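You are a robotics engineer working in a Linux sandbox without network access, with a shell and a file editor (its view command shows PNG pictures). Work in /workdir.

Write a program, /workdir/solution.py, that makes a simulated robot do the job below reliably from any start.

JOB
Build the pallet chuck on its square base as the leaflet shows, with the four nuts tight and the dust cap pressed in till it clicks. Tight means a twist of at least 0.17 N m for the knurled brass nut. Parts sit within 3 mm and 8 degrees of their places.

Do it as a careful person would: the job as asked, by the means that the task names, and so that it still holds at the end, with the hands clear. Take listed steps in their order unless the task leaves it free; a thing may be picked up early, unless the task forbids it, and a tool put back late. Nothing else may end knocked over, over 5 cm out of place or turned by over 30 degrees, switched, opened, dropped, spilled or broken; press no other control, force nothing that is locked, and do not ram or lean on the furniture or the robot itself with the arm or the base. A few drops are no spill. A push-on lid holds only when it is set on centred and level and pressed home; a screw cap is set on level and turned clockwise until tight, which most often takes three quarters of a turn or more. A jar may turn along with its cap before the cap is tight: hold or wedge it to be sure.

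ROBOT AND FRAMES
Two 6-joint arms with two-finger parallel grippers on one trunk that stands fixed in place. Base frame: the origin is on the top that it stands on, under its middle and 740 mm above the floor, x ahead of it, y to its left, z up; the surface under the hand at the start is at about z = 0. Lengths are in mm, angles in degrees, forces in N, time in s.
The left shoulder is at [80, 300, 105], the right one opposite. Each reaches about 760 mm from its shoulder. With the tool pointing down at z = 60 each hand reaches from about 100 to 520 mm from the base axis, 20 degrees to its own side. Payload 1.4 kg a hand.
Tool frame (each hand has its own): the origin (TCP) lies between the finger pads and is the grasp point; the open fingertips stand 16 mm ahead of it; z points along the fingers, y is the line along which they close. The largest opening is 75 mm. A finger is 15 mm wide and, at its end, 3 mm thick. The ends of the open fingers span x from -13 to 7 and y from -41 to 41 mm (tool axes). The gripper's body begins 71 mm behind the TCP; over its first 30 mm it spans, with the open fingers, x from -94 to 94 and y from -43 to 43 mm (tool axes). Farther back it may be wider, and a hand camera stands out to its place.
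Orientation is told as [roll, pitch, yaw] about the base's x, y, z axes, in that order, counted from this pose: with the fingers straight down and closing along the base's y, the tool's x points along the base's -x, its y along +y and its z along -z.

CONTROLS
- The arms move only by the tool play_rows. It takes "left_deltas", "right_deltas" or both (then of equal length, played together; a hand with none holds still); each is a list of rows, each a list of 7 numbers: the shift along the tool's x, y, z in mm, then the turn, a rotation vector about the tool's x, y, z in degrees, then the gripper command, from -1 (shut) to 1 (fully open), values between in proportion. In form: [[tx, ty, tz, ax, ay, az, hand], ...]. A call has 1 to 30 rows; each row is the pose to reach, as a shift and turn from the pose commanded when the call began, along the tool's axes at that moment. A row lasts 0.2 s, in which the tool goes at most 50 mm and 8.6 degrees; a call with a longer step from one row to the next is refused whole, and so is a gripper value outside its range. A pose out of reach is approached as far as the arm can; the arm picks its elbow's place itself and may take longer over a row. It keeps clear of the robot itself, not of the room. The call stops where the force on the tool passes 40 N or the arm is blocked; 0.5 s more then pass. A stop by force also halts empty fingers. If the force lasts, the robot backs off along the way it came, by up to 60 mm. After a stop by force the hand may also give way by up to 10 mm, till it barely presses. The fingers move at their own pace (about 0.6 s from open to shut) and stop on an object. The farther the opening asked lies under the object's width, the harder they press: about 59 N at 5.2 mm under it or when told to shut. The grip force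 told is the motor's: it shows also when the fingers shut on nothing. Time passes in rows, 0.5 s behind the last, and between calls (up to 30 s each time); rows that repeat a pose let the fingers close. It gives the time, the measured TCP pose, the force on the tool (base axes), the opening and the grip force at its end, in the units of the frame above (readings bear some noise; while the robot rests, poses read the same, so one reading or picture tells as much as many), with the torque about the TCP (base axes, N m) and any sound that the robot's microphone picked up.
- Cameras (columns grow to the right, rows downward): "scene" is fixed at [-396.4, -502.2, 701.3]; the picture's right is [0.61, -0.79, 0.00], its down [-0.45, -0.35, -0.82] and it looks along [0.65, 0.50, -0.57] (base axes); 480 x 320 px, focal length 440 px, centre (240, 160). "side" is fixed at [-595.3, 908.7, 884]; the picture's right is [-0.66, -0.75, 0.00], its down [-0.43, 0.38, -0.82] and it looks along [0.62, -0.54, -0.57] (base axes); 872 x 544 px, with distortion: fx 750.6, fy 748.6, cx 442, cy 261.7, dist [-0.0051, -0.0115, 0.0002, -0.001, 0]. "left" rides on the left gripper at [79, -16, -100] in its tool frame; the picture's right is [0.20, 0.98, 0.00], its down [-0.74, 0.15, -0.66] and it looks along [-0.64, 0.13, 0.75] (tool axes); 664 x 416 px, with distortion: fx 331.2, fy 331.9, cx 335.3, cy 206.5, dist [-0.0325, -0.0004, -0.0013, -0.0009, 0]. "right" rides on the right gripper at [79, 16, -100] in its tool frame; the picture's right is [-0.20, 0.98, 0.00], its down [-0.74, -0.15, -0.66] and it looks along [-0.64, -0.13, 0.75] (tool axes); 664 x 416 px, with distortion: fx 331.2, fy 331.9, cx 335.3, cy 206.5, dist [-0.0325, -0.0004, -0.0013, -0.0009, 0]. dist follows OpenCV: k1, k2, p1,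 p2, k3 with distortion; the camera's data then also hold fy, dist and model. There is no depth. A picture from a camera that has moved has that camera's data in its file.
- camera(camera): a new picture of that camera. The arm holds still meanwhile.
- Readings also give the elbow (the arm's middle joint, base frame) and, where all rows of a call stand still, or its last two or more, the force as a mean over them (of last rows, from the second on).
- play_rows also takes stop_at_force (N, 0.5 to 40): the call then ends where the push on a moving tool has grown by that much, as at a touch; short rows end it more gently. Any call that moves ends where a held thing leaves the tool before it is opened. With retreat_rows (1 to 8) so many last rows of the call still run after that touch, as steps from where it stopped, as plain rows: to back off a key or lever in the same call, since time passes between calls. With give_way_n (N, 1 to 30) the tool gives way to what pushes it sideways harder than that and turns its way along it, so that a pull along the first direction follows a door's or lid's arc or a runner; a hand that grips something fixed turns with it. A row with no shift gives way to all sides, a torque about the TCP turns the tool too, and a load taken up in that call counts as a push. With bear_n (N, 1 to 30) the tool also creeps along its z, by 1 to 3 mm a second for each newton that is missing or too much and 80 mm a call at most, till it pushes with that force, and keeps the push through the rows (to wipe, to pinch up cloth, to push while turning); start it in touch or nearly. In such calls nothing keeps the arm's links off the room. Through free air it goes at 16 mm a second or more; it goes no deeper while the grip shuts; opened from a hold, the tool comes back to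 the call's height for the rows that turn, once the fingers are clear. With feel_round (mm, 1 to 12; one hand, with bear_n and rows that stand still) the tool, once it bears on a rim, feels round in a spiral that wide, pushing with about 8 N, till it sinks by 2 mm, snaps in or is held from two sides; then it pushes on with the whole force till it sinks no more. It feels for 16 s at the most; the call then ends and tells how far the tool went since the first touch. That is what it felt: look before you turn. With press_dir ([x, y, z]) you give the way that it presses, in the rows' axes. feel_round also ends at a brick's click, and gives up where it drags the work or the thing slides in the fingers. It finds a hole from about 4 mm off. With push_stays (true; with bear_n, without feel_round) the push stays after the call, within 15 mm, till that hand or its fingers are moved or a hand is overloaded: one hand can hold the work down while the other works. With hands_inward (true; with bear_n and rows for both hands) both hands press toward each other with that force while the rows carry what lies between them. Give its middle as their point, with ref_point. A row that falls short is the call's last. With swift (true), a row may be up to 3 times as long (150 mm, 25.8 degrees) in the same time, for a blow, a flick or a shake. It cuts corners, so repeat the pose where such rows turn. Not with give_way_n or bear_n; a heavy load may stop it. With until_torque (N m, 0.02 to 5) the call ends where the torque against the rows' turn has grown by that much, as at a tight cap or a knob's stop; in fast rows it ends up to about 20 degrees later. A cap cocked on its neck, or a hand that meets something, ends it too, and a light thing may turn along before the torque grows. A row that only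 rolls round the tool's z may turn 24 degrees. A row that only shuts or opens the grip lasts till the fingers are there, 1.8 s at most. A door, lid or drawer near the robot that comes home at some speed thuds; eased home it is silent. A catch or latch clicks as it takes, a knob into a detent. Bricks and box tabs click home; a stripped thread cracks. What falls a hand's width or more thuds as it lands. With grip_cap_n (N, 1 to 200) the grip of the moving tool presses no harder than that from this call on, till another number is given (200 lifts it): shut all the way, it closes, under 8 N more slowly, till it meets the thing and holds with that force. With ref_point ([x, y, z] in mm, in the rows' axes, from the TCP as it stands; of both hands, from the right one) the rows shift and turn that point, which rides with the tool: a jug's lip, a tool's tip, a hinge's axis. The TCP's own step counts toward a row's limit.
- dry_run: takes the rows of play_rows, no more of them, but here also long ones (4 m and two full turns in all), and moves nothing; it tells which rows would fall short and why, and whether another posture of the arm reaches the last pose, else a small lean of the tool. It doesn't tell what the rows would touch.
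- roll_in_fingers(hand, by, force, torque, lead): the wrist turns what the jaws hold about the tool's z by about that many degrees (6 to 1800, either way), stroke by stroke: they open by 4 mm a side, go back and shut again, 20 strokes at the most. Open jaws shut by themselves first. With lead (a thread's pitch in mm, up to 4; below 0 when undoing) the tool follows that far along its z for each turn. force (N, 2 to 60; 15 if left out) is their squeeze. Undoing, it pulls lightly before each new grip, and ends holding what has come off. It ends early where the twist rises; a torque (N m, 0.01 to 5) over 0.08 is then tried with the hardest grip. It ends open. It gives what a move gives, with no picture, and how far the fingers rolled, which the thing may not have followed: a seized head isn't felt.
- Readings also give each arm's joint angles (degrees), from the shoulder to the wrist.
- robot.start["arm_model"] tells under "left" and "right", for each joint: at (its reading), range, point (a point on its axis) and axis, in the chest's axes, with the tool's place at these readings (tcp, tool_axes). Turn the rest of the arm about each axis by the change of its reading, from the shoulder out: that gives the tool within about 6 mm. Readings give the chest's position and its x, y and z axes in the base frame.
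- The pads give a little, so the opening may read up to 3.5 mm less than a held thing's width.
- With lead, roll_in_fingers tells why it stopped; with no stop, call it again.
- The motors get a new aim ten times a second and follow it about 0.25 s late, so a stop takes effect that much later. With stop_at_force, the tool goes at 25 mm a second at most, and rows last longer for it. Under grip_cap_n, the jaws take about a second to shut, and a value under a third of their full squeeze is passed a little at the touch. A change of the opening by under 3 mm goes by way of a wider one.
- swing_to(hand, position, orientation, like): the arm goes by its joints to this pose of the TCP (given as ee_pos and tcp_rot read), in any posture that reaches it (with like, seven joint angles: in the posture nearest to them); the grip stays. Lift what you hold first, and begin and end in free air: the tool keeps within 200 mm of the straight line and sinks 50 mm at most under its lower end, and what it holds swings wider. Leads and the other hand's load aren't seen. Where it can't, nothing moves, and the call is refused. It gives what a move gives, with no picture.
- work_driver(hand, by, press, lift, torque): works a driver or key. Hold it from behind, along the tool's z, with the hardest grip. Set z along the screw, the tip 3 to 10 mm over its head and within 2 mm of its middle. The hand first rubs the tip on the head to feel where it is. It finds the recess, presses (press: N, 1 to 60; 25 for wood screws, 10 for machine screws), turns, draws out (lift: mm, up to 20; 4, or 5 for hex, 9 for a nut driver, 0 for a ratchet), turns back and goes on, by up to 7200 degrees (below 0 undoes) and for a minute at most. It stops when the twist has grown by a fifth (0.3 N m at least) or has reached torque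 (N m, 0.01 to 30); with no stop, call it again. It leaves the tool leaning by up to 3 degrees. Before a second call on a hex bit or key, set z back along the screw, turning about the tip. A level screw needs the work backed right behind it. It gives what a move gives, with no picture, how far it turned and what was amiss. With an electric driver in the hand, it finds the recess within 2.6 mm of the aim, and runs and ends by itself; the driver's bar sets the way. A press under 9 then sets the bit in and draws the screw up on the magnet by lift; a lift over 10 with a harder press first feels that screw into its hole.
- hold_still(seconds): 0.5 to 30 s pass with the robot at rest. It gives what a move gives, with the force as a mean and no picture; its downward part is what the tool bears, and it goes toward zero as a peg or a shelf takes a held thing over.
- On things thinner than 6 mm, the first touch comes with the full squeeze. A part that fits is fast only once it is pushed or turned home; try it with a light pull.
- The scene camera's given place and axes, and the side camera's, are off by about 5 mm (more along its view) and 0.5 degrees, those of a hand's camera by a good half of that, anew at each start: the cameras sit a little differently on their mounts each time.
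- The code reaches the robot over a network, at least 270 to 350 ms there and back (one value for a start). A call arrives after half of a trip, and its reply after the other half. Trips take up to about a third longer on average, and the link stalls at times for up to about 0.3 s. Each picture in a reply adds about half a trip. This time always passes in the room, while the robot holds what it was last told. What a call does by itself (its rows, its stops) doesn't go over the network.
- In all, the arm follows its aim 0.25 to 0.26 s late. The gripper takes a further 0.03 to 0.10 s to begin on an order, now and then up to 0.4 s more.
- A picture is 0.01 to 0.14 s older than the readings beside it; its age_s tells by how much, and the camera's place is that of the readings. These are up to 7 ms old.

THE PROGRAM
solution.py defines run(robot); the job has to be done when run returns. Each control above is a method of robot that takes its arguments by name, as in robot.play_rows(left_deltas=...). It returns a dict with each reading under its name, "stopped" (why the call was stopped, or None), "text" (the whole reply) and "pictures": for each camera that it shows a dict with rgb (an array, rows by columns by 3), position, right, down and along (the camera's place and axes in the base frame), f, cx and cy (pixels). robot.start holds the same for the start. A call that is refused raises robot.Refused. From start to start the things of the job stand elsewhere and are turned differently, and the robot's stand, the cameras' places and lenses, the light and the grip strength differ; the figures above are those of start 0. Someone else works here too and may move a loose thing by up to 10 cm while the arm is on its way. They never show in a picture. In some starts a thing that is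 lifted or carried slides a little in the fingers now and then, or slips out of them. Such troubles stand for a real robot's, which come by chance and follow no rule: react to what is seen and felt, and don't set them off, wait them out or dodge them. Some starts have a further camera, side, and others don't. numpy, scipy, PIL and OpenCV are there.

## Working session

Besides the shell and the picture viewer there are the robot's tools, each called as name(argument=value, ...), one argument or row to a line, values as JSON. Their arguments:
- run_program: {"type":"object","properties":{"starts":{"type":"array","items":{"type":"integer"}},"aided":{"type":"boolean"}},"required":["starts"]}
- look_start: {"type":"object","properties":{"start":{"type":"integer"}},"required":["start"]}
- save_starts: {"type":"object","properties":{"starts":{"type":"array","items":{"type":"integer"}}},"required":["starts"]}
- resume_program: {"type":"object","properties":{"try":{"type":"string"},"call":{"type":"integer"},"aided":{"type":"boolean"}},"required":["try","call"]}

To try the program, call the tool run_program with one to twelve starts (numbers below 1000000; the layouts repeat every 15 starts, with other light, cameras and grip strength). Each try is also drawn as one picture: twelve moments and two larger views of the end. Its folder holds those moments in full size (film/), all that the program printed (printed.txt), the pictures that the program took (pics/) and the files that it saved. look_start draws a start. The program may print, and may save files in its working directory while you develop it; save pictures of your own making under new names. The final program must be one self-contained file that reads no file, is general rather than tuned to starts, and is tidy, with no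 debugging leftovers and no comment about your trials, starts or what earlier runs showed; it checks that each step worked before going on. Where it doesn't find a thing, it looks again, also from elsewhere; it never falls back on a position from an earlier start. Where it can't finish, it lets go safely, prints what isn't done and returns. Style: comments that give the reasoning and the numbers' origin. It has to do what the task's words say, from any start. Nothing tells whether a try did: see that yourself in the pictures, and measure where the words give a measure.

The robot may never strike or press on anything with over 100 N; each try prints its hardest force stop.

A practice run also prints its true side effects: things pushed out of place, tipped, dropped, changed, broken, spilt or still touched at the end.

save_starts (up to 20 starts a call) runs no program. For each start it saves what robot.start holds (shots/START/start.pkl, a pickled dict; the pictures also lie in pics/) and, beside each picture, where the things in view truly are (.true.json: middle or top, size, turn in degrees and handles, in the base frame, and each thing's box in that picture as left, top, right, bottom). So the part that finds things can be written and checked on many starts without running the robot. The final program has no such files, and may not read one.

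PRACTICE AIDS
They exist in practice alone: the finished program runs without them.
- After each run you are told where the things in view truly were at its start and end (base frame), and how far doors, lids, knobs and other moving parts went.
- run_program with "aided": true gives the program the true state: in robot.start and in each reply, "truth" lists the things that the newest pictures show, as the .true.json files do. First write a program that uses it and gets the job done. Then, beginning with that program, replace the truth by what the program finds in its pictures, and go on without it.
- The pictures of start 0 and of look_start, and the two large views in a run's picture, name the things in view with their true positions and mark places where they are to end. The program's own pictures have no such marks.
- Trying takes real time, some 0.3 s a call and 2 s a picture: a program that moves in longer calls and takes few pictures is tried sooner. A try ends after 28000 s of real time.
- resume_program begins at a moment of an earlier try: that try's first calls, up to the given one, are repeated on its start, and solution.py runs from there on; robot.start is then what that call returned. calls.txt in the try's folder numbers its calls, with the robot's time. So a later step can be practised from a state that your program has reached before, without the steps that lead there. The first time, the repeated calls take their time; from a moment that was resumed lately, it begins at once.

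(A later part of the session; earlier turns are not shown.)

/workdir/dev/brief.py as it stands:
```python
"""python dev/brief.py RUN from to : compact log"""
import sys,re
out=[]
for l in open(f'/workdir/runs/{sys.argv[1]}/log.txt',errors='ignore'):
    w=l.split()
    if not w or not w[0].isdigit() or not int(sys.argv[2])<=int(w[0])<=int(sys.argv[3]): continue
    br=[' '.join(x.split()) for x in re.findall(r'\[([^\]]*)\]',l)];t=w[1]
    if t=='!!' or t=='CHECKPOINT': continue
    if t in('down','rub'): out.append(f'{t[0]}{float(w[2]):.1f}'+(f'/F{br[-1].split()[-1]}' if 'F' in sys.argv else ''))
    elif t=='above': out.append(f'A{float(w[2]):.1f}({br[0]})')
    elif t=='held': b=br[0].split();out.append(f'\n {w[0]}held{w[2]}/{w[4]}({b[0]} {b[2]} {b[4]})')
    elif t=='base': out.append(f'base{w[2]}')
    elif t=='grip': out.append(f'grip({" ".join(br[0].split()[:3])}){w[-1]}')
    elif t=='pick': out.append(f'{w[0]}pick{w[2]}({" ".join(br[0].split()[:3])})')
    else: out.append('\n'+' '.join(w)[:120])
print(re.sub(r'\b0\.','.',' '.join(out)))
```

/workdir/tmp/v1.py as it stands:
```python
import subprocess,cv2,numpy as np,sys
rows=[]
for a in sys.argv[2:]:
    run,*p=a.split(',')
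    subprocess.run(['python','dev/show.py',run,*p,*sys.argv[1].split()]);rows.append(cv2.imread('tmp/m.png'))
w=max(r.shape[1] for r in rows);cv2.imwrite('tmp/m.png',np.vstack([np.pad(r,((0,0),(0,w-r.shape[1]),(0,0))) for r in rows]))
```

run_program(
  starts=[45,46,47,48,49,50,51,53,54,56,57,59],
)

```text
start 45: the program ran to its end; ended at 1478 s after 891 calls; force stops 0; side effects: none; picture: runs/020_start45/film.png
truly, at the start (base frame, mm): square chuck base middle [332.0, 98.0, 41.0], turned -91.0 degrees; yellow die spring middle [188.0, 47.0, 13.0], turned -55.0 degrees; yellow die spring middle [77.0, 147.0, 13.0], turned -102.0 degrees; yellow die spring middle [117.0, 111.0, 13.0], turned -55.0 degrees; yellow die spring middle [359.0, 386.0, 13.0], turned -73.0 degrees; yellow die spring middle [470.0, 451.0, 13.0], turned -109.0 degrees; yellow die spring middle [455.0, 87.0, 13.0], turned -1.0 degrees; red seal middle [181.0, 436.0, 14.0], turned -92.0 degrees; chuck barrel middle [433.0, 233.0, 17.0], turned -95.0 degrees; steel piston middle [468.0, 378.0, 13.0], turned -98.0 degrees; brass ball cage middle [402.0, 556.0, 9.0], turned -68.0 degrees; teal chuck cover middle [422.0, -79.0, 13.0], turned -96.0 degrees; steel key block middle [144.0, 4.0, 14.0], turned 21.0 degrees; steel key block middle [229.0, -130.0, 14.0], turned -128.0 degrees; steel key block middle [181.0, -208.0, 14.0], turned 63.0 degrees; steel key block middle [305.0, -119.0, 14.0], turned 90.0 degrees
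truly, at the end (base frame, mm): square chuck base middle [332.0, 98.0, 41.0], turned -91.0 degrees; yellow die spring middle [320.0, 87.0, 35.0], turned -55.0 degrees; yellow die spring middle [320.0, 109.0, 35.0], turned -76.0 degrees; yellow die spring middle [339.0, 119.0, 34.0], turned -28.0 degrees; yellow die spring middle [358.0, 108.0, 35.0], turned -119.0 degrees; yellow die spring middle [338.0, 75.0, 35.0], turned -173.0 degrees; yellow die spring middle [357.0, 86.0, 35.0], turned 89.0 degrees; red seal middle [339.0, 98.0, 24.0], turned 155.0 degrees; chuck barrel middle [338.0, 98.0, 43.0], turned -168.0 degrees; steel piston middle [339.0, 98.0, 59.0], turned -146.0 degrees; brass ball cage middle [339.0, 98.0, 66.0], turned -139.0 degrees; teal chuck cover middle [339.0, 97.0, 72.0], turned -91.0 degrees; steel key block middle [338.0, 52.0, 77.0], turned -91.0 degrees; steel key block middle [294.0, 98.0, 77.0], turned -2.0 degrees; steel key block middle [340.0, 142.0, 77.0], turned 89.0 degrees; steel key block middle [384.0, 96.0, 77.0], turned 179.0 degrees
Trying again: the nut is not where it was.
Trying again: the left arm stopped: stopped in row 11 (left hand): the held thing left the tool; the commanded pose is now the measured one.
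The chuck is built.

start 46: the program ran to its end; ended at 2077 s after 1164 calls; force stops 0; side effects: none; picture: runs/020_start46/film.png
truly, at the start (base frame, mm): square chuck base middle [343.0, 50.0, 41.0], turned -90.0 degrees; yellow die spring middle [397.0, 155.0, 13.0], turned 163.0 degrees; yellow die spring middle [333.0, -79.0, 13.0], turned 66.0 degrees; yellow die spring middle [191.0, 302.0, 13.0], turned 164.0 degrees; yellow die spring middle [205.0, 61.0, 13.0], turned -20.0 degrees; yellow die spring middle [191.0, 101.0, 13.0], turned 168.0 degrees; yellow die spring middle [354.0, 425.0, 13.0], turned -21.0 degrees; red seal middle [248.0, 397.0, 14.0], turned -92.0 degrees; chuck barrel middle [395.0, 254.0, 17.0], turned 3.0 degrees; steel piston middle [558.0, 360.0, 13.0], turned -177.0 degrees; brass ball cage middle [444.0, 418.0, 9.0], turned -27.0 degrees; teal chuck cover middle [427.0, -117.0, 13.0], turned -91.0 degrees; steel key block middle [241.0, -229.0, 14.0], turned 172.0 degrees; steel key block middle [167.0, -292.0, 14.0], turned 133.0 degrees; steel key block middle [154.0, -164.0, 14.0], turned -79.0 degrees; steel key block middle [171.0, 1.0, 14.0], turned 32.0 degrees
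truly, at the end (base frame, mm): square chuck base middle [343.0, 50.0, 41.0], turned -90.0 degrees; yellow die spring middle [350.0, 28.0, 35.0], turned 162.0 degrees; yellow die spring middle [369.0, 39.0, 35.0], turned 37.0 degrees; yellow die spring middle [331.0, 61.0, 35.0], turned 89.0 degrees; yellow die spring middle [350.0, 72.0, 35.0], turned -7.0 degrees; yellow die spring middle [331.0, 39.0, 35.0], turned -116.0 degrees; yellow die spring middle [369.0, 61.0, 35.0], turned -81.0 degrees; red seal middle [350.0, 50.0, 24.0], turned -159.0 degrees; chuck barrel middle [350.0, 50.0, 43.0], turned -66.0 degrees; steel piston middle [350.0, 50.0, 59.0], turned 96.0 degrees; brass ball cage middle [350.0, 50.0, 66.0], turned -61.0 degrees; teal chuck cover middle [351.0, 50.0, 72.0], turned -90.0 degrees; steel key block middle [350.0, 5.0, 77.0], turned -90.0 degrees; steel key block middle [395.0, 50.0, 77.0], turned 0.0 degrees; steel key block middle [306.0, 50.0, 77.0], turned 180.0 degrees; steel key block middle [351.0, 95.0, 77.0], turned 90.0 degrees
Trying again: the spring does not go in.
Trying again: the piston is not where it was.
Trying again: the left arm stopped: stopped in row 9 (left hand): the held thing left the tool; the commanded pose is now the measured one.
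Trying again: the left arm stopped: stopped in row 8 (left hand): the held thing left the tool; the commanded pose is now the measured one.
Trying again: the right arm stopped: stopped in row 9 (right hand): the held thing left the tool; the commanded pose is now the measured one.
Trying again: the left arm stopped: stopped in row 8 (left hand): the held thing left the tool; the commanded pose is now the measured one.
The chuck is built.

start 47: the program ran to its end; ended at 2144 s after 1332 calls; force stops 0; side effects: none; picture: runs/020_start47/film.png
truly, at the start (base frame, mm): square chuck base middle [309.0, 73.0, 41.0], turned -87.0 degrees; yellow die spring middle [334.0, 530.0, 13.0], turned -168.0 degrees; yellow die spring middle [253.0, 403.0, 13.0], turned -15.0 degrees; yellow die spring middle [254.0, -170.0, 13.0], turned 127.0 degrees; yellow die spring middle [203.0, 347.0, 13.0], turned 149.0 degrees; yellow die spring middle [207.0, 78.0, 13.0], turned 115.0 degrees; yellow die spring middle [247.0, -58.0, 13.0], turned 145.0 degrees; red seal middle [348.0, 402.0, 14.0], turned -87.0 degrees; chuck barrel middle [412.0, 259.0, 17.0], turned -158.0 degrees; steel piston middle [476.0, 403.0, 13.0], turned -138.0 degrees; brass ball cage middle [179.0, 256.0, 9.0], turned -31.0 degrees; teal chuck cover middle [423.0, -118.0, 13.0], turned 88.0 degrees; steel key block middle [450.0, -19.0, 14.0], turned 128.0 degrees; steel key block middle [315.0, -30.0, 14.0], turned 149.0 degrees; steel key block middle [304.0, -99.0, 14.0], turned 39.0 degrees; steel key block middle [308.0, -344.0, 14.0], turned -66.0 degrees
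truly, at the end (base frame, mm): square chuck base middle [309.0, 73.0, 41.0], turned -87.0 degrees; yellow die spring middle [334.0, 86.0, 35.0], turned 91.0 degrees; yellow die spring middle [315.0, 96.0, 35.0], turned -86.0 degrees; yellow die spring middle [335.0, 63.0, 35.0], turned 115.0 degrees; yellow die spring middle [296.0, 84.0, 35.0], turned 63.0 degrees; yellow die spring middle [297.0, 62.0, 35.0], turned 115.0 degrees; yellow die spring middle [317.0, 52.0, 35.0], turned -179.0 degrees; red seal middle [317.0, 73.0, 24.0], turned -145.0 degrees; chuck barrel middle [315.0, 74.0, 43.0], turned 140.0 degrees; steel piston middle [315.0, 74.0, 59.0], turned -151.0 degrees; brass ball cage middle [315.0, 74.0, 66.0], turned -93.0 degrees; teal chuck cover middle [315.0, 74.0, 73.0], turned 93.0 degrees; steel key block middle [450.0, -19.0, 14.0], turned 128.0 degrees; steel key block middle [315.0, -30.0, 14.0], turned 149.0 degrees; steel key block middle [317.0, 29.0, 78.0], turned 93.0 degrees; steel key block middle [270.0, 71.0, 77.0], turned 3.0 degrees
Trying again: the nut is not where it was.
Trying again: the left arm stopped: stopped in row 8 (left hand): the held thing left the tool; the commanded pose is now the measured one.
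Trying again: the left arm stopped: stopped in row 10 (left hand): the held thing left the tool; the commanded pose is now the measured one.
ictures'][self.name]
              ~~~~~~~~~~~~~~~~~^^^^^^^^^^^^^^^^^^
  File "solution.py", line 2008, in call
    if time.time() - _T0 > LIMIT: raise _Abort('GUARD: real time is up')
                                  ^^^^^^^^^^^^^^^^^^^^^^^^^^^^^^^^^^^^^^
<run_path>._Abort: GUARD: real time is up

start 48: the program ran to its end; ended at 1656 s after 929 calls; force stops 0; side effects: none; picture: runs/020_start48/film.png
truly, at the start (base frame, mm): square chuck base middle [274.0, -49.0, 41.0], turned 89.0 degrees; yellow die spring middle [158.0, 39.0, 13.0], turned 137.0 degrees; yellow die spring middle [330.0, 90.0, 13.0], turned -135.0 degrees; yellow die spring middle [433.0, 35.0, 13.0], turned 99.0 degrees; yellow die spring middle [291.0, 42.0, 13.0], turned -135.0 degrees; yellow die spring middle [381.0, -14.0, 13.0], turned 23.0 degrees; yellow die spring middle [417.0, -54.0, 13.0], turned -116.0 degrees; red seal middle [238.0, 280.0, 14.0], turned -114.0 degrees; chuck barrel middle [486.0, 321.0, 17.0], turned 174.0 degrees; steel piston middle [446.0, 109.0, 13.0], turned -75.0 degrees; brass ball cage middle [384.0, 290.0, 9.0], turned -69.0 degrees; teal chuck cover middle [443.0, -175.0, 13.0], turned 90.0 degrees; steel key block middle [265.0, -245.0, 14.0], turned 24.0 degrees; steel key block middle [278.0, -330.0, 14.0], turned 75.0 degrees; steel key block middle [340.0, -496.0, 14.0], turned 44.0 degrees; steel key block middle [470.0, -425.0, 14.0], turned 77.0 degrees
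truly, at the end (base frame, mm): square chuck base middle [274.0, -49.0, 41.0], turned 89.0 degrees; yellow die spring middle [249.0, -60.0, 35.0], turned 106.0 degrees; yellow die spring middle [269.0, -27.0, 35.0], turned -149.0 degrees; yellow die spring middle [249.0, -38.0, 34.0], turned 69.0 degrees; yellow die spring middle [268.0, -71.0, 35.0], turned -122.0 degrees; yellow die spring middle [287.0, -60.0, 35.0], turned 23.0 degrees; yellow die spring middle [287.0, -38.0, 35.0], turned -176.0 degrees; red seal middle [267.0, -48.0, 24.0], turned 172.0 degrees; chuck barrel middle [268.0, -49.0, 43.0], turned 99.0 degrees; steel piston middle [267.0, -49.0, 59.0], turned -86.0 degrees; brass ball cage middle [268.0, -49.0, 66.0], turned -117.0 degrees; teal chuck cover middle [267.0, -49.0, 72.0], turned 179.0 degrees; steel key block middle [312.0, -49.0, 77.0], turned -1.0 degrees; steel key block middle [268.0, -4.0, 78.0], turned 89.0 degrees; steel key block middle [267.0, -94.0, 77.0], turned 89.0 degrees; steel key block middle [222.0, -48.0, 78.0], turned 179.0 degrees
Trying again: the cover is not where it was.
Trying again: the right arm stopped: stopped in row 9 (right hand): the held thing left the tool; the commanded pose is now the measured one.
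The chuck is built.

start 49: the program ran to its end; ended at 2077 s after 1174 calls; force stops 2, the hardest at 40 N; side effects: none; picture: runs/020_start49/film.png
truly, at the start (base frame, mm): square chuck base middle [347.0, 25.0, 41.0], turned -91.0 degrees; yellow die spring middle [189.0, 153.0, 13.0], turned 38.0 degrees; yellow die spring middle [204.0, 29.0, 13.0], turned -113.0 degrees; yellow die spring middle [457.0, 304.0, 13.0], turned 96.0 degrees; yellow die spring middle [231.0, 118.0, 13.0], turned 79.0 degrees; yellow die spring middle [318.0, 319.0, 13.0], turned -42.0 degrees; yellow die spring middle [456.0, 127.0, 13.0], turned 16.0 degrees; red seal middle [224.0, 389.0, 14.0], turned -91.0 degrees; chuck barrel middle [424.0, 211.0, 17.0], turned -16.0 degrees; steel piston middle [239.0, 512.0, 13.0], turned 56.0 degrees; brass ball cage middle [400.0, 502.0, 9.0], turned -68.0 degrees; teal chuck cover middle [408.0, -132.0, 13.0], turned -89.0 degrees; steel key block middle [621.0, -305.0, 14.0], turned -30.0 degrees; steel key block middle [476.0, -327.0, 14.0], turned -72.0 degrees; steel key block middle [218.0, -251.0, 14.0], turned 65.0 degrees; steel key block middle [294.0, -154.0, 14.0], turned -28.0 degrees
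truly, at the end (base frame, mm): square chuck base middle [347.0, 25.0, 41.0], turned -91.0 degrees; yellow die spring middle [335.0, 36.0, 35.0], turned 36.0 degrees; yellow die spring middle [373.0, 35.0, 34.0], turned -56.0 degrees; yellow die spring middle [352.0, 3.0, 35.0], turned -7.0 degrees; yellow die spring middle [354.0, 47.0, 34.0], turned 78.0 degrees; yellow die spring middle [372.0, 13.0, 35.0], turned 32.0 degrees; red seal middle [353.0, 25.0, 24.0], turned -125.0 degrees; chuck barrel middle [353.0, 26.0, 43.0], turned -54.0 degrees; steel piston middle [354.0, 26.0, 59.0], turned 43.0 degrees; brass ball cage middle [354.0, 26.0, 66.0], turned -143.0 degrees; teal chuck cover middle [353.0, 25.0, 72.0], turned -92.0 degrees; steel key block middle [625.0, -340.0, 14.0], turned 13.0 degrees; steel key block middle [354.0, 70.0, 77.0], turned 88.0 degrees; steel key block middle [352.0, -20.0, 77.0], turned 88.0 degrees; steel key block middle [307.0, 26.0, 77.0], turned -2.0 degrees; knurled brass nut middle [406.0, 75.0, 77.0], turned 92.0 degrees
Trying again: the left arm stopped: stopped in row 8 (left hand): the held thing left the tool; the commanded pose is now the measured one.
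Trying again: the right arm stopped: stopped in row 25 (right hand): the force on the tool passed its limit at 40 N (the readings are from after the stop); the commanded pose is now the measured one.
Trying again: something holds the right arm back.
Trying again: something holds the right arm back.
Trying again: something holds the right arm back.
Trying again: something holds the right arm back.
Trying again: something holds the right arm back.
Trying again: something holds the right arm back.
Trying again: something holds the right arm back.
Giving up: the right arm stopped: stopped in row 10 (right hand): the force on the tool passed its limit at 40 N (the readings are from after the stop); the commanded pose is now the measured one.
Not done: key block not fitted, dust cap not fitted.

start 50: the program ran to its end; ended at 1665 s after 979 calls; force stops 0; side effects: none; picture: runs/020_start50/film.png
truly, at the start (base frame, mm): square chuck base middle [318.0, 128.0, 41.0], turned 3.0 degrees; yellow die spring middle [259.0, 414.0, 13.0], turned 156.0 degrees; yellow die spring middle [417.0, 130.0, 13.0], turned 34.0 degrees; yellow die spring middle [138.0, 224.0, 13.0], turned 75.0 degrees; yellow die spring middle [367.0, 348.0, 13.0], turned -162.0 degrees; yellow die spring middle [189.0, 333.0, 13.0], turned 20.0 degrees; yellow die spring middle [486.0, 405.0, 13.0], turned 135.0 degrees; red seal middle [378.0, 487.0, 14.0], turned -58.0 degrees; chuck barrel middle [386.0, 271.0, 17.0], turned -89.0 degrees; steel piston middle [580.0, 430.0, 13.0], turned 106.0 degrees; brass ball cage middle [162.0, 424.0, 9.0], turned 163.0 degrees; teal chuck cover middle [373.0, -44.0, 13.0], turned -172.0 degrees; steel key block middle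 [218.0, -122.0, 14.0], turned -137.0 degrees; steel key block middle [539.0, -141.0, 14.0], turned 50.0 degrees; steel key block middle [219.0, 151.0, 14.0], turned 38.0 degrees; steel key block middle [274.0, -221.0, 14.0], turned -137.0 degrees
truly, at the end (base frame, mm): square chuck base middle [318.0, 127.0, 41.0], turned 3.0 degrees; yellow die spring middle [295.0, 133.0, 35.0], turned 98.0 degrees; yellow die spring middle [308.0, 114.0, 35.0], turned 5.0 degrees; yellow die spring middle [329.0, 116.0, 35.0], turned -11.0 degrees; yellow die spring middle [327.0, 154.0, 34.0], turned 157.0 degrees; yellow die spring middle [306.0, 152.0, 35.0], turned -51.0 degrees; yellow die spring middle [339.0, 135.0, 34.0], turned 18.0 degrees; red seal middle [318.0, 134.0, 24.0], turned -132.0 degrees; chuck barrel middle [318.0, 134.0, 43.0], turned -96.0 degrees; teal chuck cover middle [318.0, 134.0, 72.0], turned -177.0 degrees; steel key block middle [363.0, 136.0, 77.0], turned 3.0 degrees; steel key block middle [273.0, 132.0, 77.0], turned 3.0 degrees; steel key block middle [316.0, 179.0, 77.0], turned -87.0 degrees; steel key block middle [320.0, 89.0, 77.0], turned -87.0 degrees; knurled brass nut middle [372.0, 84.0, 77.0], turned -17.0 degrees; knurled brass nut middle [263.0, 183.0, 77.0], turned -16.0 degrees
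The chuck is built.

start 51: the program ran to its end; ended at 1353 s after 754 calls; force stops 0; side effects: none; picture: runs/020_start51/film.png
truly, at the start (base frame, mm): square chuck base middle [262.0, 91.0, 41.0], turned 10.0 degrees; yellow die spring middle [295.0, 544.0, 13.0], turned -172.0 degrees; yellow die spring middle [388.0, 140.0, 13.0], turned -101.0 degrees; yellow die spring middle [485.0, 127.0, 13.0], turned 132.0 degrees; yellow die spring middle [455.0, 7.0, 13.0], turned 139.0 degrees; yellow die spring middle [347.0, 290.0, 13.0], turned -7.0 degrees; yellow die spring middle [214.0, 299.0, 13.0], turned 121.0 degrees; red seal middle [199.0, 434.0, 14.0], turned -91.0 degrees; chuck barrel middle [438.0, 309.0, 17.0], turned 154.0 degrees; steel piston middle [507.0, 522.0, 13.0], turned -24.0 degrees; brass ball cage middle [396.0, 510.0, 9.0], turned -75.0 degrees; teal chuck cover middle [325.0, -87.0, 13.0], turned -102.0 degrees; steel key block middle [220.0, -147.0, 14.0], turned 74.0 degrees; steel key block middle [424.0, -75.0, 14.0], turned -91.0 degrees; steel key block middle [131.0, -229.0, 14.0], turned 133.0 degrees; steel key block middle [160.0, -176.0, 14.0], turned 34.0 degrees
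truly, at the end (base frame, mm): square chuck base middle [262.0, 91.0, 41.0], turned 10.0 degrees; yellow die spring middle [239.0, 93.0, 35.0], turned 109.0 degrees; yellow die spring middle [269.0, 118.0, 35.0], turned -92.0 degrees; yellow die spring middle [283.0, 101.0, 35.0], turned -171.0 degrees; yellow die spring middle [247.0, 114.0, 35.0], turned -41.0 degrees; yellow die spring middle [254.0, 76.0, 35.0], turned 40.0 degrees; red seal middle [261.0, 97.0, 24.0], turned 179.0 degrees; chuck barrel middle [261.0, 97.0, 43.0], turned 112.0 degrees; steel piston middle [262.0, 97.0, 59.0], turned 160.0 degrees; brass ball cage middle [261.0, 97.0, 66.0], turned -138.0 degrees; teal chuck cover middle [262.0, 97.0, 73.0], turned -79.0 degrees; steel key block middle [220.0, -147.0, 14.0], turned 74.0 degrees; steel key block middle [424.0, -75.0, 14.0], turned -91.0 degrees; steel key block middle [131.0, -229.0, 14.0], turned 133.0 degrees; steel key block middle [160.0, -176.0, 14.0], turned 34.0 degrees; knurled brass nut middle [201.0, 139.0, 83.0], turned -168.0 degrees
Trying again: the right arm stopped: stopped in row 9 (right hand): the held thing left the tool; the commanded pose is now the measured one.
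Trying again: the nut does not show in its place.
Giving up: a nut is nowhere to be seen.
Not done: nut not fitted, key block not fitted, dust cap not fitted.

start 53: the program ran to its end; ended at 1966 s after 1153 calls; force stops 0; side effects: none; picture: runs/020_start53/film.png
truly, at the start (base frame, mm): square chuck base middle [380.0, 65.0, 41.0], turned 89.0 degrees; yellow die spring middle [259.0, 21.0, 13.0], turned -49.0 degrees; yellow die spring middle [99.0, 155.0, 13.0], turned 38.0 degrees; yellow die spring middle [184.0, 285.0, 13.0], turned 112.0 degrees; yellow die spring middle [495.0, 58.0, 13.0], turned -76.0 degrees; yellow die spring middle [211.0, 13.0, 13.0], turned -148.0 degrees; yellow die spring middle [181.0, 198.0, 13.0], turned 142.0 degrees; red seal middle [265.0, 407.0, 14.0], turned -105.0 degrees; chuck barrel middle [408.0, 224.0, 17.0], turned -162.0 degrees; steel piston middle [422.0, 352.0, 13.0], turned 12.0 degrees; brass ball cage middle [370.0, 436.0, 9.0], turned 108.0 degrees; teal chuck cover middle [437.0, -91.0, 13.0], turned -92.0 degrees; steel key block middle [347.0, -371.0, 14.0], turned 145.0 degrees; steel key block middle [244.0, -231.0, 14.0], turned 91.0 degrees; steel key block middle [524.0, -228.0, 14.0], turned 178.0 degrees; steel key block middle [115.0, -178.0, 14.0], turned 7.0 degrees
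truly, at the end (base frame, mm): square chuck base middle [380.0, 65.0, 41.0], turned 89.0 degrees; yellow die spring middle [373.0, 43.0, 35.0], turned -19.0 degrees; yellow die spring middle [354.0, 55.0, 35.0], turned 23.0 degrees; yellow die spring middle [354.0, 76.0, 35.0], turned 52.0 degrees; yellow die spring middle [392.0, 53.0, 35.0], turned -47.0 degrees; yellow die spring middle [393.0, 75.0, 35.0], turned -119.0 degrees; yellow die spring middle [374.0, 87.0, 35.0], turned 112.0 degrees; red seal middle [373.0, 64.0, 24.0], turned -171.0 degrees; chuck barrel middle [373.0, 65.0, 43.0], turned 132.0 degrees; steel piston middle [373.0, 65.0, 59.0], turned -59.0 degrees; teal chuck cover middle [373.0, 64.0, 72.0], turned -91.0 degrees; steel key block middle [372.0, 19.0, 77.0], turned -91.0 degrees; steel key block middle [328.0, 65.0, 77.0], turned -1.0 degrees; steel key block middle [418.0, 63.0, 77.0], turned -1.0 degrees; steel key block middle [374.0, 109.0, 77.0], turned 89.0 degrees; knurled brass nut middle [323.0, 118.0, 77.0], turned 43.0 degrees
Trying again: the piston is not where it was.
Trying again: the piston does not show in its place.
Trying again: the left arm stopped: stopped in row 7 (left hand): the held thing left the tool; the commanded pose is now the measured one.
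Trying again: [375. 104. 112.] is out of the right arm's reach.
Trying again: the key block does not go in.
The chuck is built.

start 54: the program ran to its end; ended at 1463 s after 815 calls; force stops 0; side effects: none; picture: runs/020_start54/film.png
truly, at the start (base frame, mm): square chuck base middle [335.0, -156.0, 41.0], turned -89.0 degrees; yellow die spring middle [193.0, -39.0, 13.0], turned 33.0 degrees; yellow die spring middle [187.0, 65.0, 13.0], turned -178.0 degrees; yellow die spring middle [210.0, -230.0, 13.0], turned -169.0 degrees; yellow die spring middle [137.0, -94.0, 13.0], turned 169.0 degrees; yellow die spring middle [173.0, 0.0, 13.0], turned 39.0 degrees; yellow die spring middle [205.0, 263.0, 13.0], turned 40.0 degrees; red seal middle [288.0, 163.0, 14.0], turned -72.0 degrees; chuck barrel middle [399.0, 6.0, 17.0], turned -135.0 degrees; steel piston middle [458.0, 177.0, 13.0], turned 4.0 degrees; brass ball cage middle [66.0, 101.0, 9.0], turned -4.0 degrees; teal chuck cover middle [427.0, -317.0, 13.0], turned -92.0 degrees; steel key block middle [91.0, -571.0, 14.0], turned 149.0 degrees; steel key block middle [289.0, -435.0, 14.0], turned 49.0 degrees; steel key block middle [295.0, -288.0, 14.0], turned -20.0 degrees; steel key block middle [171.0, -464.0, 14.0], turned -49.0 degrees
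truly, at the end (base frame, mm): square chuck base middle [335.0, -156.0, 41.0], turned -89.0 degrees; yellow die spring middle [342.0, -178.0, 35.0], turned 16.0 degrees; yellow die spring middle [361.0, -167.0, 35.0], turned 136.0 degrees; yellow die spring middle [323.0, -167.0, 35.0], turned -140.0 degrees; yellow die spring middle [323.0, -145.0, 34.0], turned 110.0 degrees; yellow die spring middle [342.0, -134.0, 34.0], turned 8.0 degrees; yellow die spring middle [361.0, -145.0, 35.0], turned -47.0 degrees; red seal middle [342.0, -156.0, 24.0], turned 175.0 degrees; chuck barrel middle [342.0, -156.0, 43.0], turned -163.0 degrees; steel piston middle [342.0, -155.0, 59.0], turned -42.0 degrees; brass ball cage middle [342.0, -155.0, 66.0], turned 14.0 degrees; teal chuck cover middle [342.0, -155.0, 73.0], turned 1.0 degrees; steel key block middle [91.0, -571.0, 14.0], turned 149.0 degrees; steel key block middle [289.0, -435.0, 14.0], turned 49.0 degrees; steel key block middle [295.0, -288.0, 14.0], turned -20.0 degrees; steel key block middle [171.0, -464.0, 14.0], turned -49.0 degrees
Trying again: the cover does not go in.
Trying again: the nut is not where it was.
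Trying again: the right arm stopped: stopped in row 9 (right hand): the held thing left the tool; the commanded pose is now the measured one.
Trying again: the nut does not show in its place.
Giving up: a nut is nowhere to be seen.
Not done: nut not fitted, key block not fitted, dust cap not fitted.

start 56: the program ran to its end; ended at 1692 s after 966 calls; force stops 0; side effects: none; picture: runs/020_start56/film.png
truly, at the start (base frame, mm): square chuck base middle [372.0, -168.0, 41.0], turned 179.0 degrees; yellow die spring middle [472.0, -62.0, 13.0], turned 14.0 degrees; yellow die spring middle [407.0, -37.0, 13.0], turned 175.0 degrees; yellow die spring middle [347.0, 141.0, 13.0], turned -94.0 degrees; yellow die spring middle [132.0, -54.0, 13.0], turned 104.0 degrees; yellow die spring middle [256.0, -135.0, 13.0], turned -116.0 degrees; yellow die spring middle [56.0, 64.0, 13.0], turned 107.0 degrees; red seal middle [266.0, 215.0, 14.0], turned -104.0 degrees; chuck barrel middle [176.0, -180.0, 17.0], turned -6.0 degrees; steel piston middle [424.0, 26.0, 13.0], turned -166.0 degrees; brass ball cage middle [514.0, 175.0, 9.0], turned 122.0 degrees; teal chuck cover middle [441.0, -334.0, 13.0], turned -88.0 degrees; steel key block middle [473.0, -604.0, 14.0], turned -76.0 degrees; steel key block middle [146.0, -275.0, 14.0], turned -99.0 degrees; steel key block middle [159.0, -377.0, 14.0], turned 177.0 degrees; steel key block middle [518.0, -506.0, 14.0], turned -98.0 degrees
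truly, at the end (base frame, mm): square chuck base middle [373.0, -168.0, 41.0], turned 179.0 degrees; yellow die spring middle [383.0, -194.0, 34.0], turned -62.0 degrees; yellow die spring middle [362.0, -156.0, 35.0], turned 158.0 degrees; yellow die spring middle [350.0, -174.0, 35.0], turned 62.0 degrees; yellow die spring middle [361.0, -194.0, 35.0], turned -145.0 degrees; yellow die spring middle [394.0, -175.0, 34.0], turned 106.0 degrees; red seal middle [372.0, -175.0, 24.0], turned 115.0 degrees; chuck barrel middle [373.0, -175.0, 43.0], turned 2.0 degrees; steel piston middle [373.0, -175.0, 59.0], turned -100.0 degrees; brass ball cage middle [373.0, -176.0, 66.0], turned -39.0 degrees; teal chuck cover middle [373.0, -175.0, 72.0], turned -91.0 degrees; steel key block middle [328.0, -174.0, 77.0], turned 0.0 degrees; steel key block middle [374.0, -130.0, 77.0], turned 89.0 degrees; steel key block middle [372.0, -220.0, 77.0], turned -91.0 degrees; steel key block middle [418.0, -176.0, 77.0], turned 179.0 degrees; knurled brass nut middle [321.0, -122.0, 77.0], turned 99.0 degrees
Trying again: something holds the right arm back.
Trying again: the piston does not show in its place.
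Trying again: the ball cage is not where it was.
Trying again: something holds the right arm back.
The chuck is built.

start 57: the program ran to its end; ended at 1953 s after 1153 calls; force stops 0; side effects: none; picture: runs/020_start57/film.png
truly, at the start (base frame, mm): square chuck base middle [204.0, 113.0, 41.0], turned -88.0 degrees; yellow die spring middle [390.0, 454.0, 13.0], turned 144.0 degrees; yellow die spring middle [102.0, 49.0, 13.0], turned 76.0 degrees; yellow die spring middle [311.0, 53.0, 13.0], turned -82.0 degrees; yellow die spring middle [73.0, -62.0, 13.0], turned -57.0 degrees; yellow die spring middle [122.0, 372.0, 13.0], turned 57.0 degrees; yellow die spring middle [264.0, 584.0, 13.0], turned -166.0 degrees; red seal middle [217.0, 454.0, 14.0], turned -83.0 degrees; chuck barrel middle [348.0, 259.0, 17.0], turned -109.0 degrees; steel piston middle [343.0, 390.0, 13.0], turned -91.0 degrees; brass ball cage middle [332.0, 140.0, 9.0], turned 44.0 degrees; teal chuck cover middle [319.0, -84.0, 13.0], turned -91.0 degrees; steel key block middle [239.0, -352.0, 14.0], turned 147.0 degrees; steel key block middle [218.0, -25.0, 14.0], turned -31.0 degrees; steel key block middle [208.0, -273.0, 14.0], turned 62.0 degrees; steel key block middle [398.0, -310.0, 14.0], turned -153.0 degrees
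truly, at the end (base frame, mm): square chuck base middle [204.0, 113.0, 41.0], turned -88.0 degrees; yellow die spring middle [192.0, 101.0, 35.0], turned 57.0 degrees; yellow die spring middle [191.0, 123.0, 35.0], turned 92.0 degrees; yellow die spring middle [210.0, 135.0, 35.0], turned -80.0 degrees; yellow die spring middle [211.0, 91.0, 34.0], turned -41.0 degrees; red seal middle [211.0, 113.0, 24.0], turned -171.0 degrees; chuck barrel middle [211.0, 112.0, 43.0], turned -142.0 degrees; steel piston middle [211.0, 112.0, 59.0], turned -144.0 degrees; brass ball cage middle [211.0, 112.0, 66.0], turned 25.0 degrees; teal chuck cover middle [211.0, 113.0, 72.0], turned -88.0 degrees; steel key block middle [166.0, 111.0, 77.0], turned -178.0 degrees; steel key block middle [212.0, 68.0, 77.0], turned -88.0 degrees; steel key block middle [210.0, 158.0, 77.0], turned 92.0 degrees; steel key block middle [256.0, 114.0, 77.0], turned -178.0 degrees; knurled brass nut middle [161.0, 59.0, 77.0], turned 33.0 degrees; knurled brass nut middle [157.0, 163.0, 77.0], turned 64.0 degrees
Trying again: the left arm stopped: stopped in row 8 (left hand): the held thing left the tool; the commanded pose is now the measured one.
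The chuck is built.

start 59: the program ran to its end; ended at 2448 s after 1421 calls; force stops 0; side effects: none; picture: runs/020_start59/film.png
truly, at the start (base frame, mm): square chuck base middle [341.0, -56.0, 41.0], turned -88.0 degrees; yellow die spring middle [169.0, 126.0, 13.0], turned -2.0 degrees; yellow die spring middle [484.0, -59.0, 13.0], turned -76.0 degrees; yellow die spring middle [150.0, 47.0, 13.0], turned -27.0 degrees; yellow die spring middle [182.0, -118.0, 13.0], turned -151.0 degrees; yellow die spring middle [157.0, -67.0, 13.0], turned 23.0 degrees; yellow die spring middle [211.0, -19.0, 13.0], turned 55.0 degrees; red seal middle [216.0, 297.0, 14.0], turned -94.0 degrees; chuck barrel middle [410.0, 103.0, 17.0], turned -61.0 degrees; steel piston middle [431.0, 297.0, 13.0], turned -84.0 degrees; brass ball cage middle [448.0, 399.0, 9.0], turned 108.0 degrees; teal chuck cover middle [387.0, -230.0, 13.0], turned -102.0 degrees; steel key block middle [559.0, -460.0, 14.0], turned 80.0 degrees; steel key block middle [133.0, -345.0, 14.0], turned 83.0 degrees; steel key block middle [234.0, -364.0, 14.0], turned -59.0 degrees; steel key block middle [378.0, -486.0, 14.0], turned 69.0 degrees
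truly, at the end (base frame, mm): square chuck base middle [341.0, -56.0, 41.0], turned -88.0 degrees; yellow die spring middle [347.0, -34.0, 35.0], turned 14.0 degrees; yellow die spring middle [366.0, -44.0, 35.0], turned 1.0 degrees; yellow die spring middle [367.0, -66.0, 35.0], turned -56.0 degrees; yellow die spring middle [348.0, -77.0, 35.0], turned 12.0 degrees; yellow die spring middle [328.0, -45.0, 35.0], turned 26.0 degrees; red seal middle [348.0, -55.0, 24.0], turned 177.0 degrees; chuck barrel middle [348.0, -56.0, 43.0], turned -71.0 degrees; steel piston middle [348.0, -55.0, 59.0], turned -119.0 degrees; brass ball cage middle [347.0, -56.0, 66.0], turned 45.0 degrees; teal chuck cover middle [348.0, -55.0, 72.0], turned 2.0 degrees; steel key block middle [347.0, -10.0, 77.0], turned 92.0 degrees; steel key block middle [393.0, -54.0, 77.0], turned -178.0 degrees; steel key block middle [303.0, -56.0, 77.0], turned 2.0 degrees; steel key block middle [349.0, -100.0, 77.0], turned -88.0 degrees; knurled brass nut middle [297.0, -109.0, 77.0], turned 86.0 degrees
Trying again: the cover does not go in.
Trying again: the left arm stopped: stopped in row 5 (left hand): the held thing left the tool; the commanded pose is now the measured one.
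The chuck is built.
```

```bash
cd /workdir && export OMP_NUM_THREADS=1 OPENBLAS_NUM_THREADS=1; python tmp/v1.py "s=2 c=330 n=7" 020_start51,$(grep -E '^[0-9]+ TROUBLE the nut does not show' runs/020_start51/log.txt | awk '{printf "%04d*done",$1}'),*hunt 2>&1 | tail -1; for s in 51 54; do echo == $s; n=$(grep -m1 'held thing' runs/020_start$s/log.txt | cut -d' ' -f1); python dev/brief.py 020_start$s $((n-12)) 2000 | grep -v ' spot ' | grep -v hunt | cut -c1-230; done
```

```text
46
== 51
base0.73 
422 done .77 .95 [-.2 .3 1.4 1.5 -.6 . ] 
422 PLAN nut 2.98 2.98 True right [ 271.9 -209.5] 16.00 22 424pick0.65(-.1 .5 .4) 426pick0.66(.5 -.3 -.3) grip(-.4 -.5 .2)w20.7 
 432held0.69/.66(-.2 . -2.9) 
433 TROUBLE the right arm stopped: stopped in row 9 (right hand): the held thing left the tool; the commanded pose is no 
445 PLAN nut 12.76 12.76 True right [ 136.5 -308.6] 33.00 22 447pick0.79(1.2 -1.5 -.) 449pick0.88(-.1 .1 -.1) grip(.8 -.6 .4)w20.8 
 453held0.81/.81(-.2 -. 2.7) 
 455held0.91/.91(.1 -. -.4) base0.84 
 459held0.92/.92(-. -. -.5) base0.84 A84.1(.3 -.2) d81.2 d77.4 d75.0 base0.86 
468 done .91 .79 [ . -.2 -.1 -.3 -.8 .3] 
512 FOUND nut [ 303.6 -206.8 11.2] 87.83 
512 RIGHT 1.59 right 43.00 6.43 21.97 [ 260. -312.1 1.3] 514pick0.71(.1 -1.3 3.2) 516pick0.70(. . 1.2) grip(-.6 .1 -.7)w20.4 d23.3 d12.8 d3.6 d3.0 
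533 PLAN nut 5.61 5.61 True right [ 259.6 -311.1] 24.00 22 535pick0.70(2.5 1.2 .6) 537pick0.72(-.3 -.3 -.3) grip(.9 -.5 .7)w20.9 
 541held0.85/.85(.3 -. .5) 
 543held0.72/.72(. -. .1) base0.79 
 547held0.73/.73(-. -. .) base0.75 A82.9(-.4 .1) d80.5 d76.8 d74.5 base0.60 
557 done .22 1.00 [ . -.1 -1.2 .8 -.6 . ] 
557 TROUBLE the nut does not show in its place [ 61.1 45.6 -48.5 -21.4 3.4 6.3] 
752 TROUBLE a nut is nowhere to be seen [-44.4 -9.5 15.1 -4.8 1.4 55.9] 
754 END real 1861 sim 1353
== 54
base0.80 
566 done .67 .95 [ .1 -.1 1.3 1.9 .2 . ] 
566 PLAN nut 10.90 10.90 True right [ 145.2 -292.2] 24.00 22 568pick0.73(-. -. .1) 570pick0.76(.3 .1 -.) grip(.3 -.5 1.2)w20.2 
 574held0.81/.80(-.3 -. -1.) 
575 TROUBLE the right arm stopped: stopped in row 9 (right hand): the held thing left the tool; the commanded pose is no 
587 FOUND nut [ 267.6 -349.9 -.4] .41 
587 PLAN nut 1.39 1.39 True right [ 267.6 -349.9] 8.00 22 589pick0.65(.5 .5 -.) 591pick0.55(-.1 .1 -.) grip(-.6 -.1 .)w20.5 
 597held0.65/.64(-.8 -.1 1.) 
 599held0.69/.69(-. -. -.5) base0.79 
 602held0.70/.70(. . .1) base0.79 A82.6(-.1 -.2) d79.9 d76.5 d76.9 base0.68 
612 done .21 .95 [-. -.3 1.5 2. .7 . ] 
612 TROUBLE the nut does not show in its place [ 29. 28.2 -20.3 -14.9 1.8 -. ] 
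813 TROUBLE a nut is nowhere to be seen [ 27.8 19.8 -16.9 -7. 2.5 -63. ] 
815 END real 2034 sim 1463
```

```bash
cd /workdir && export OMP_NUM_THREADS=1 OPENBLAS_NUM_THREADS=1; python tmp/v1.py "s=2 c=400 n=5" 020_start51,0547*held,0557*done,056*hunt 020_start54,0602*held,0612*done,06[12]*hunt; grep ' spot ' runs/020_start51/log.txt | awk '$1<470 || ($1>557&&$1<640)' | cut -c1-100; grep ' spot ' runs/020_start54/log.txt | awk '$1>612&&$1<680' | cut -c1-100
```

```text
5
5
445   spot [302.7 158. 83. ] 0.39 -0.61 [305.2 152.4 66.9] 90.29
445   spot [321.9 55.8 82.6] 0.51 -0.49 [324.9 52.9 65.5] 89.73
445   spot [216. 65.1 46. ] 0.05 -0.15 [210.4 58.1 29.8] 90.04
445   spot [210. 80.1 30. ] 0.00 -1.00 [202.5 72.6 13.5] 90.00
445   spot [222. 17.1 94. ] 0.23 0.03 [223.5 23.6 94.4] 89.98
445   spot [261. 83.1 94. ] 0.24 0.04 [266.7 78.7 98.9] 90.66
445   spot [219. 17.1 22. ] 0.16 -0.84 [225.6 20.3 7.2] 90.03
445   spot [219. 5.1 38. ] 0.23 -0.77 [225.4 10.7 21.5] 89.92
445   spot [210. 47.1 54. ] 0.01 -0.29 [203.5 40.5 38.1] 90.02
445   spot [213. 23.1 78. ] 0.31 0.11 [217. 14.5 61.9] 90.03
565   spot [301.4 156.6 83.1] 0.82 -0.18 [302.3 157.6 77.1] 1.28
565   spot [338.2 50.7 70. ] 0.42 -0.58 [322.4 55.6 82.5] 0.20
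565   spot [311.2 59.7 94. ] 0.44 -0.56 [322.5 55.7 82.6] 1.40
565   spot [302.2 158.7 86. ] 0.82 -0.18 [302.3 157.6 77.1] 1.30
565   spot [353.2 44.7 54. ] 0.14 -0.06 [340. 49.2 68.4] 0.26
565   spot [218.2 38.7 94. ] 0.83 -0.17 [219.3 36.8 83.1] 0.85
565   spot [386.2 35.7 22. ] 0.11 -0.19 [381.5 34.8 26.4] 89.99
565   spot [209.2 149.7 78. ] 0.56 -0.44 [208.2 146.8 70.6] 91.20
565   spot [236.2 23.7 54. ] 0.00 -1.00 [230.2 28.2 57. ] 90.00
609   spot [269. 548.7 22. ] 0.15 -0.85 [273.3 538.3 5.5] 89.80
609   spot [512. 557.7 6. ] 0.16 -0.84 [512.8 557.4 -7.5] 94.66
609   spot [494. 554.7 14. ] 0.19 -0.81 [492.5 545.3 -6.2] 91.31
609   spot [290. 548.7 22. ] 0.25 -0.75 [283.4 544.1 -4.1] 89.45
609   spot [329. 548.7 22. ] 0.14 -0.86 [336.8 545.6 -2.4] 87.69
609   spot [359. 632.7 38. ] 0.40 0.20 [357. 636.2 28.5] 89.75
609   spot [335. 668.7 6. ] 0.33 -0.67 [333.2 672.7 -6. ] 0.36
609   spot [374. 608.7 62. ] 0.32 0.02 [375. 607.7 57.1] 90.94
615   spot [341. 548.7 22. ] 0.10 -0.20 [345.7 547.2 26.5] 90.00
615   spot [518. 557.7 6. ] 0.16 -0.84 [514.4 557.8 -6.6] 94.11
615   spot [497. 557.7 6. ] 0.18 -0.82 [485.7 557.5 -7.7] 97.77
615   spot [401. 548.7 14. ] 0.19 -0.81 [406.1 545.5 -7.5] 96.57
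615   spot [353. 548.7 6. ] 0.15 -0.85 [357. 545.6 -3.1] 89.99
615   spot [353. 605.7 70. ] 0.48 0.28 [352.2 612.2 62.2] 90.19
615   spot [422. 548.7 14. ] 0.22 -0.78 [423.4 545.3 -6.3] 95.36
615   spot [584. 542.7 22. ] 0.13 0.13 [589.2 544.2 7.9] 84.43
621   spot [407. 548.7 14. ] 0.25 -0.75 [417.9 543.3 -3.9] 89.86
621   spot [512. 557.7 6. ] 0.20 -0.80 [513.9 543.4 -3.7] 90.18
621   spot [593. 542.7 22. ] 0.17 0.17 [592. 544.6 10.4] 90.07
621   spot [488. 551.7 14. ] 0.18 -0.82 [483.7 543.4 -3.7] 90.13
621   spot [428. 548.7 14. ] 0.17 -0.83 [432.7 543.3 -3.7] 90.74
621   spot [458. 548.7 14. ] 0.19 -0.81 [453.7 543.5 -4. ] 90.11
621   spot [527. 548.7 14. ] 0.20 -0.80 [537.4 543.5 -3.7] 90.47
621   spot [506. 545.7 22. ] 0.20 -0.80 [513.7 543.4 -3.7] 90.37
627   spot [301.4 156.6 83.1] 0.81 -0.19 [302.1 157.2 76.9] 0.59
627   spot [338. 50.7 70. ] 0.30 -0.70 [334.8 52.3 75.2] 89.37
627   spot [311. 59.7 94. ] 0.40 -0.60 [322.6 55. 82.5] 2.13
627   spot [302. 158.7 86. ] 0.81 -0.19 [302.1 157.2 76.9] 0.62
627   spot [353. 44.7 54. ] 0.16 -0.04 [340.1 49.1 69.3] 89.89
627   spot [218. 38.7 94. ] 0.83 -0.17 [218.8 36.5 83.1] 0.28
627   spot [389. 32.7 22. ] 0.02 0.02 [381.6 34.3 9.9] 89.99
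627   spot [209. 149.7 78. ] 0.44 -0.56 [206. 146.1 68.3] 90.92
627   spot [239. 26.7 54. ] 0.00 -0.30 [232.6 21.4 37.1] 90.02
619   spot [ 392.5 -103.1 83.2] 0.71 -0.29 [ 392.8 -104. 76.5] 1.83
619   spot [ 389.5 -105.1 86. ] 0.71 -0.29 [ 392.8 -104. 76.5] 1.84
619   spot [ 389.5 -210.1 94. ] 0.55 -0.45 [ 394.3 -208.1 82.5] 1.07
619   spot [ 407.5 -219.1 78. ] 0.17 -0.03 [ 414.9 -210.2 61.2] 91.33
619   spot [ 287.5 -108.1 94. ] 0.80 -0.20 [ 289. -104.9 81.8] 0.82
619   spot [ 293.5 -213.1 94. ] 0.78 -0.22 [ 290.1 -208.8 82.1] 1.01
619   spot [284.5 -87.1 70. ] 0.19 -0.01 [282.2 -84.3 69.4] 89.47
619   spot [ 404.5 -198.1 78. ] 0.28 -0.72 [ 396.5 -207.2 80.9] 89.77
619   spot [266.5 -45.1 38. ] 0.03 -0.27 [256.2 -53.2 20.4] 90.01
663   spot [ 392.5 -103.1 83.2] 0.72 -0.28 [ 392.5 -103.7 76.6] 2.10
663   spot [ 341.1 -164.7 94. ] 0.20 -0.80 [ 341.1 -157.1 73.3] 90.54
663   spot [ 257.1 -248.7 6. ] 0.00 -1.00 [ 249.6 -256.2 -10.5] 90.00
663   spot [ 392.1 -110.7 78. ] 0.72 -0.28 [ 392.5 -103.7 76.6] 2.13
663   spot [ 266.1 -236.7 22. ] 0.00 -1.00 [ 258.6 -244.2 5.5] 90.00
663   spot [ 392.1 -131.7 30. ] 0.00 -1.00 [ 384.6 -139.2 13.5] 90.00
663   spot [ 392.1 -206.7 94. ] 0.64 -0.36 [ 394.6 -207.9 82.3] 2.34
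663   spot [ 275.1 -230.7 38. ] 0.09 -0.21 [ 281.6 -227.4 45.1] 91.24
663   spot [ 380.1 -116.7 94. ] 0.33 0.13 [ 374.6 -109.3 82.2] 89.68
669   spot [ 392.5 -103.1 83.2] 0.52 -0.48 [ 393.7 -104.6 75.8] 0.63
669   spot [ 287.1 -209.7 94. ] 0.80 -0.20 [ 289.8 -208.8 83.1] 0.55
669   spot [ 410.1 -104.7 62. ] 0.39 -0.61 [ 400.1 -105.8 69.4] 2.36
669   spot [ 380.1 -101.7 94. ] 0.56 -0.44 [ 392.4 -104.3 77.1] 0.28
669   spot [ 326.1 -209.7 46. ] 0.04 -0.16 [ 320. -208.5 54.2] 90.00
669   spot [ 377.1 -206.7 94. ] 0.56 -0.44 [ 387.7 -207.5 86.6] 0.33
669   spot [ 287.1 -104.7 94. ] 0.78 -0.22 [ 288.9 -104.7 82.6] 1.53
669   spot [ 338.1 -209.7 30. ] 0.13 -0.87 [ 327.6 -216.4 17. ] 90.42
669   spot [ 410.1 -209.7 70. ] 0.18 -0.82 [ 399.2 -207.3 61.4] 89.93
676   spot [119.1 324.3 22. ] 0.16 -0.04 [112.4 315.4 32.2] 89.94
676   spot [182.1 297.3 22. ] 0.21 0.21 [186.5 296.8 11.1] 88.04
676   spot [107.1 297.3 14. ] 0.27 -0.73 [105.3 293.5 -2.8] 88.23
676   spot [266.1 321.3 22. ] 0.21 -0.79 [275.7 327.1 0.2] 89.93
676   spot [242.1 297.3 22. ] 0.26 0.26 [235.1 296.8 11.4] 88.33
676   spot [245.1 321.3 22. ] 0.17 -0.83 [248.2 327.5 2. ] 90.44
676   spot [125.1 297.3 22. ] 0.18 -0.82 [124.5 291.6 -0.1] 89.46
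676   spot [155.1 297.3 22. ] 0.16 -0.14 [151.2 303.2 24.7] 89.92
```

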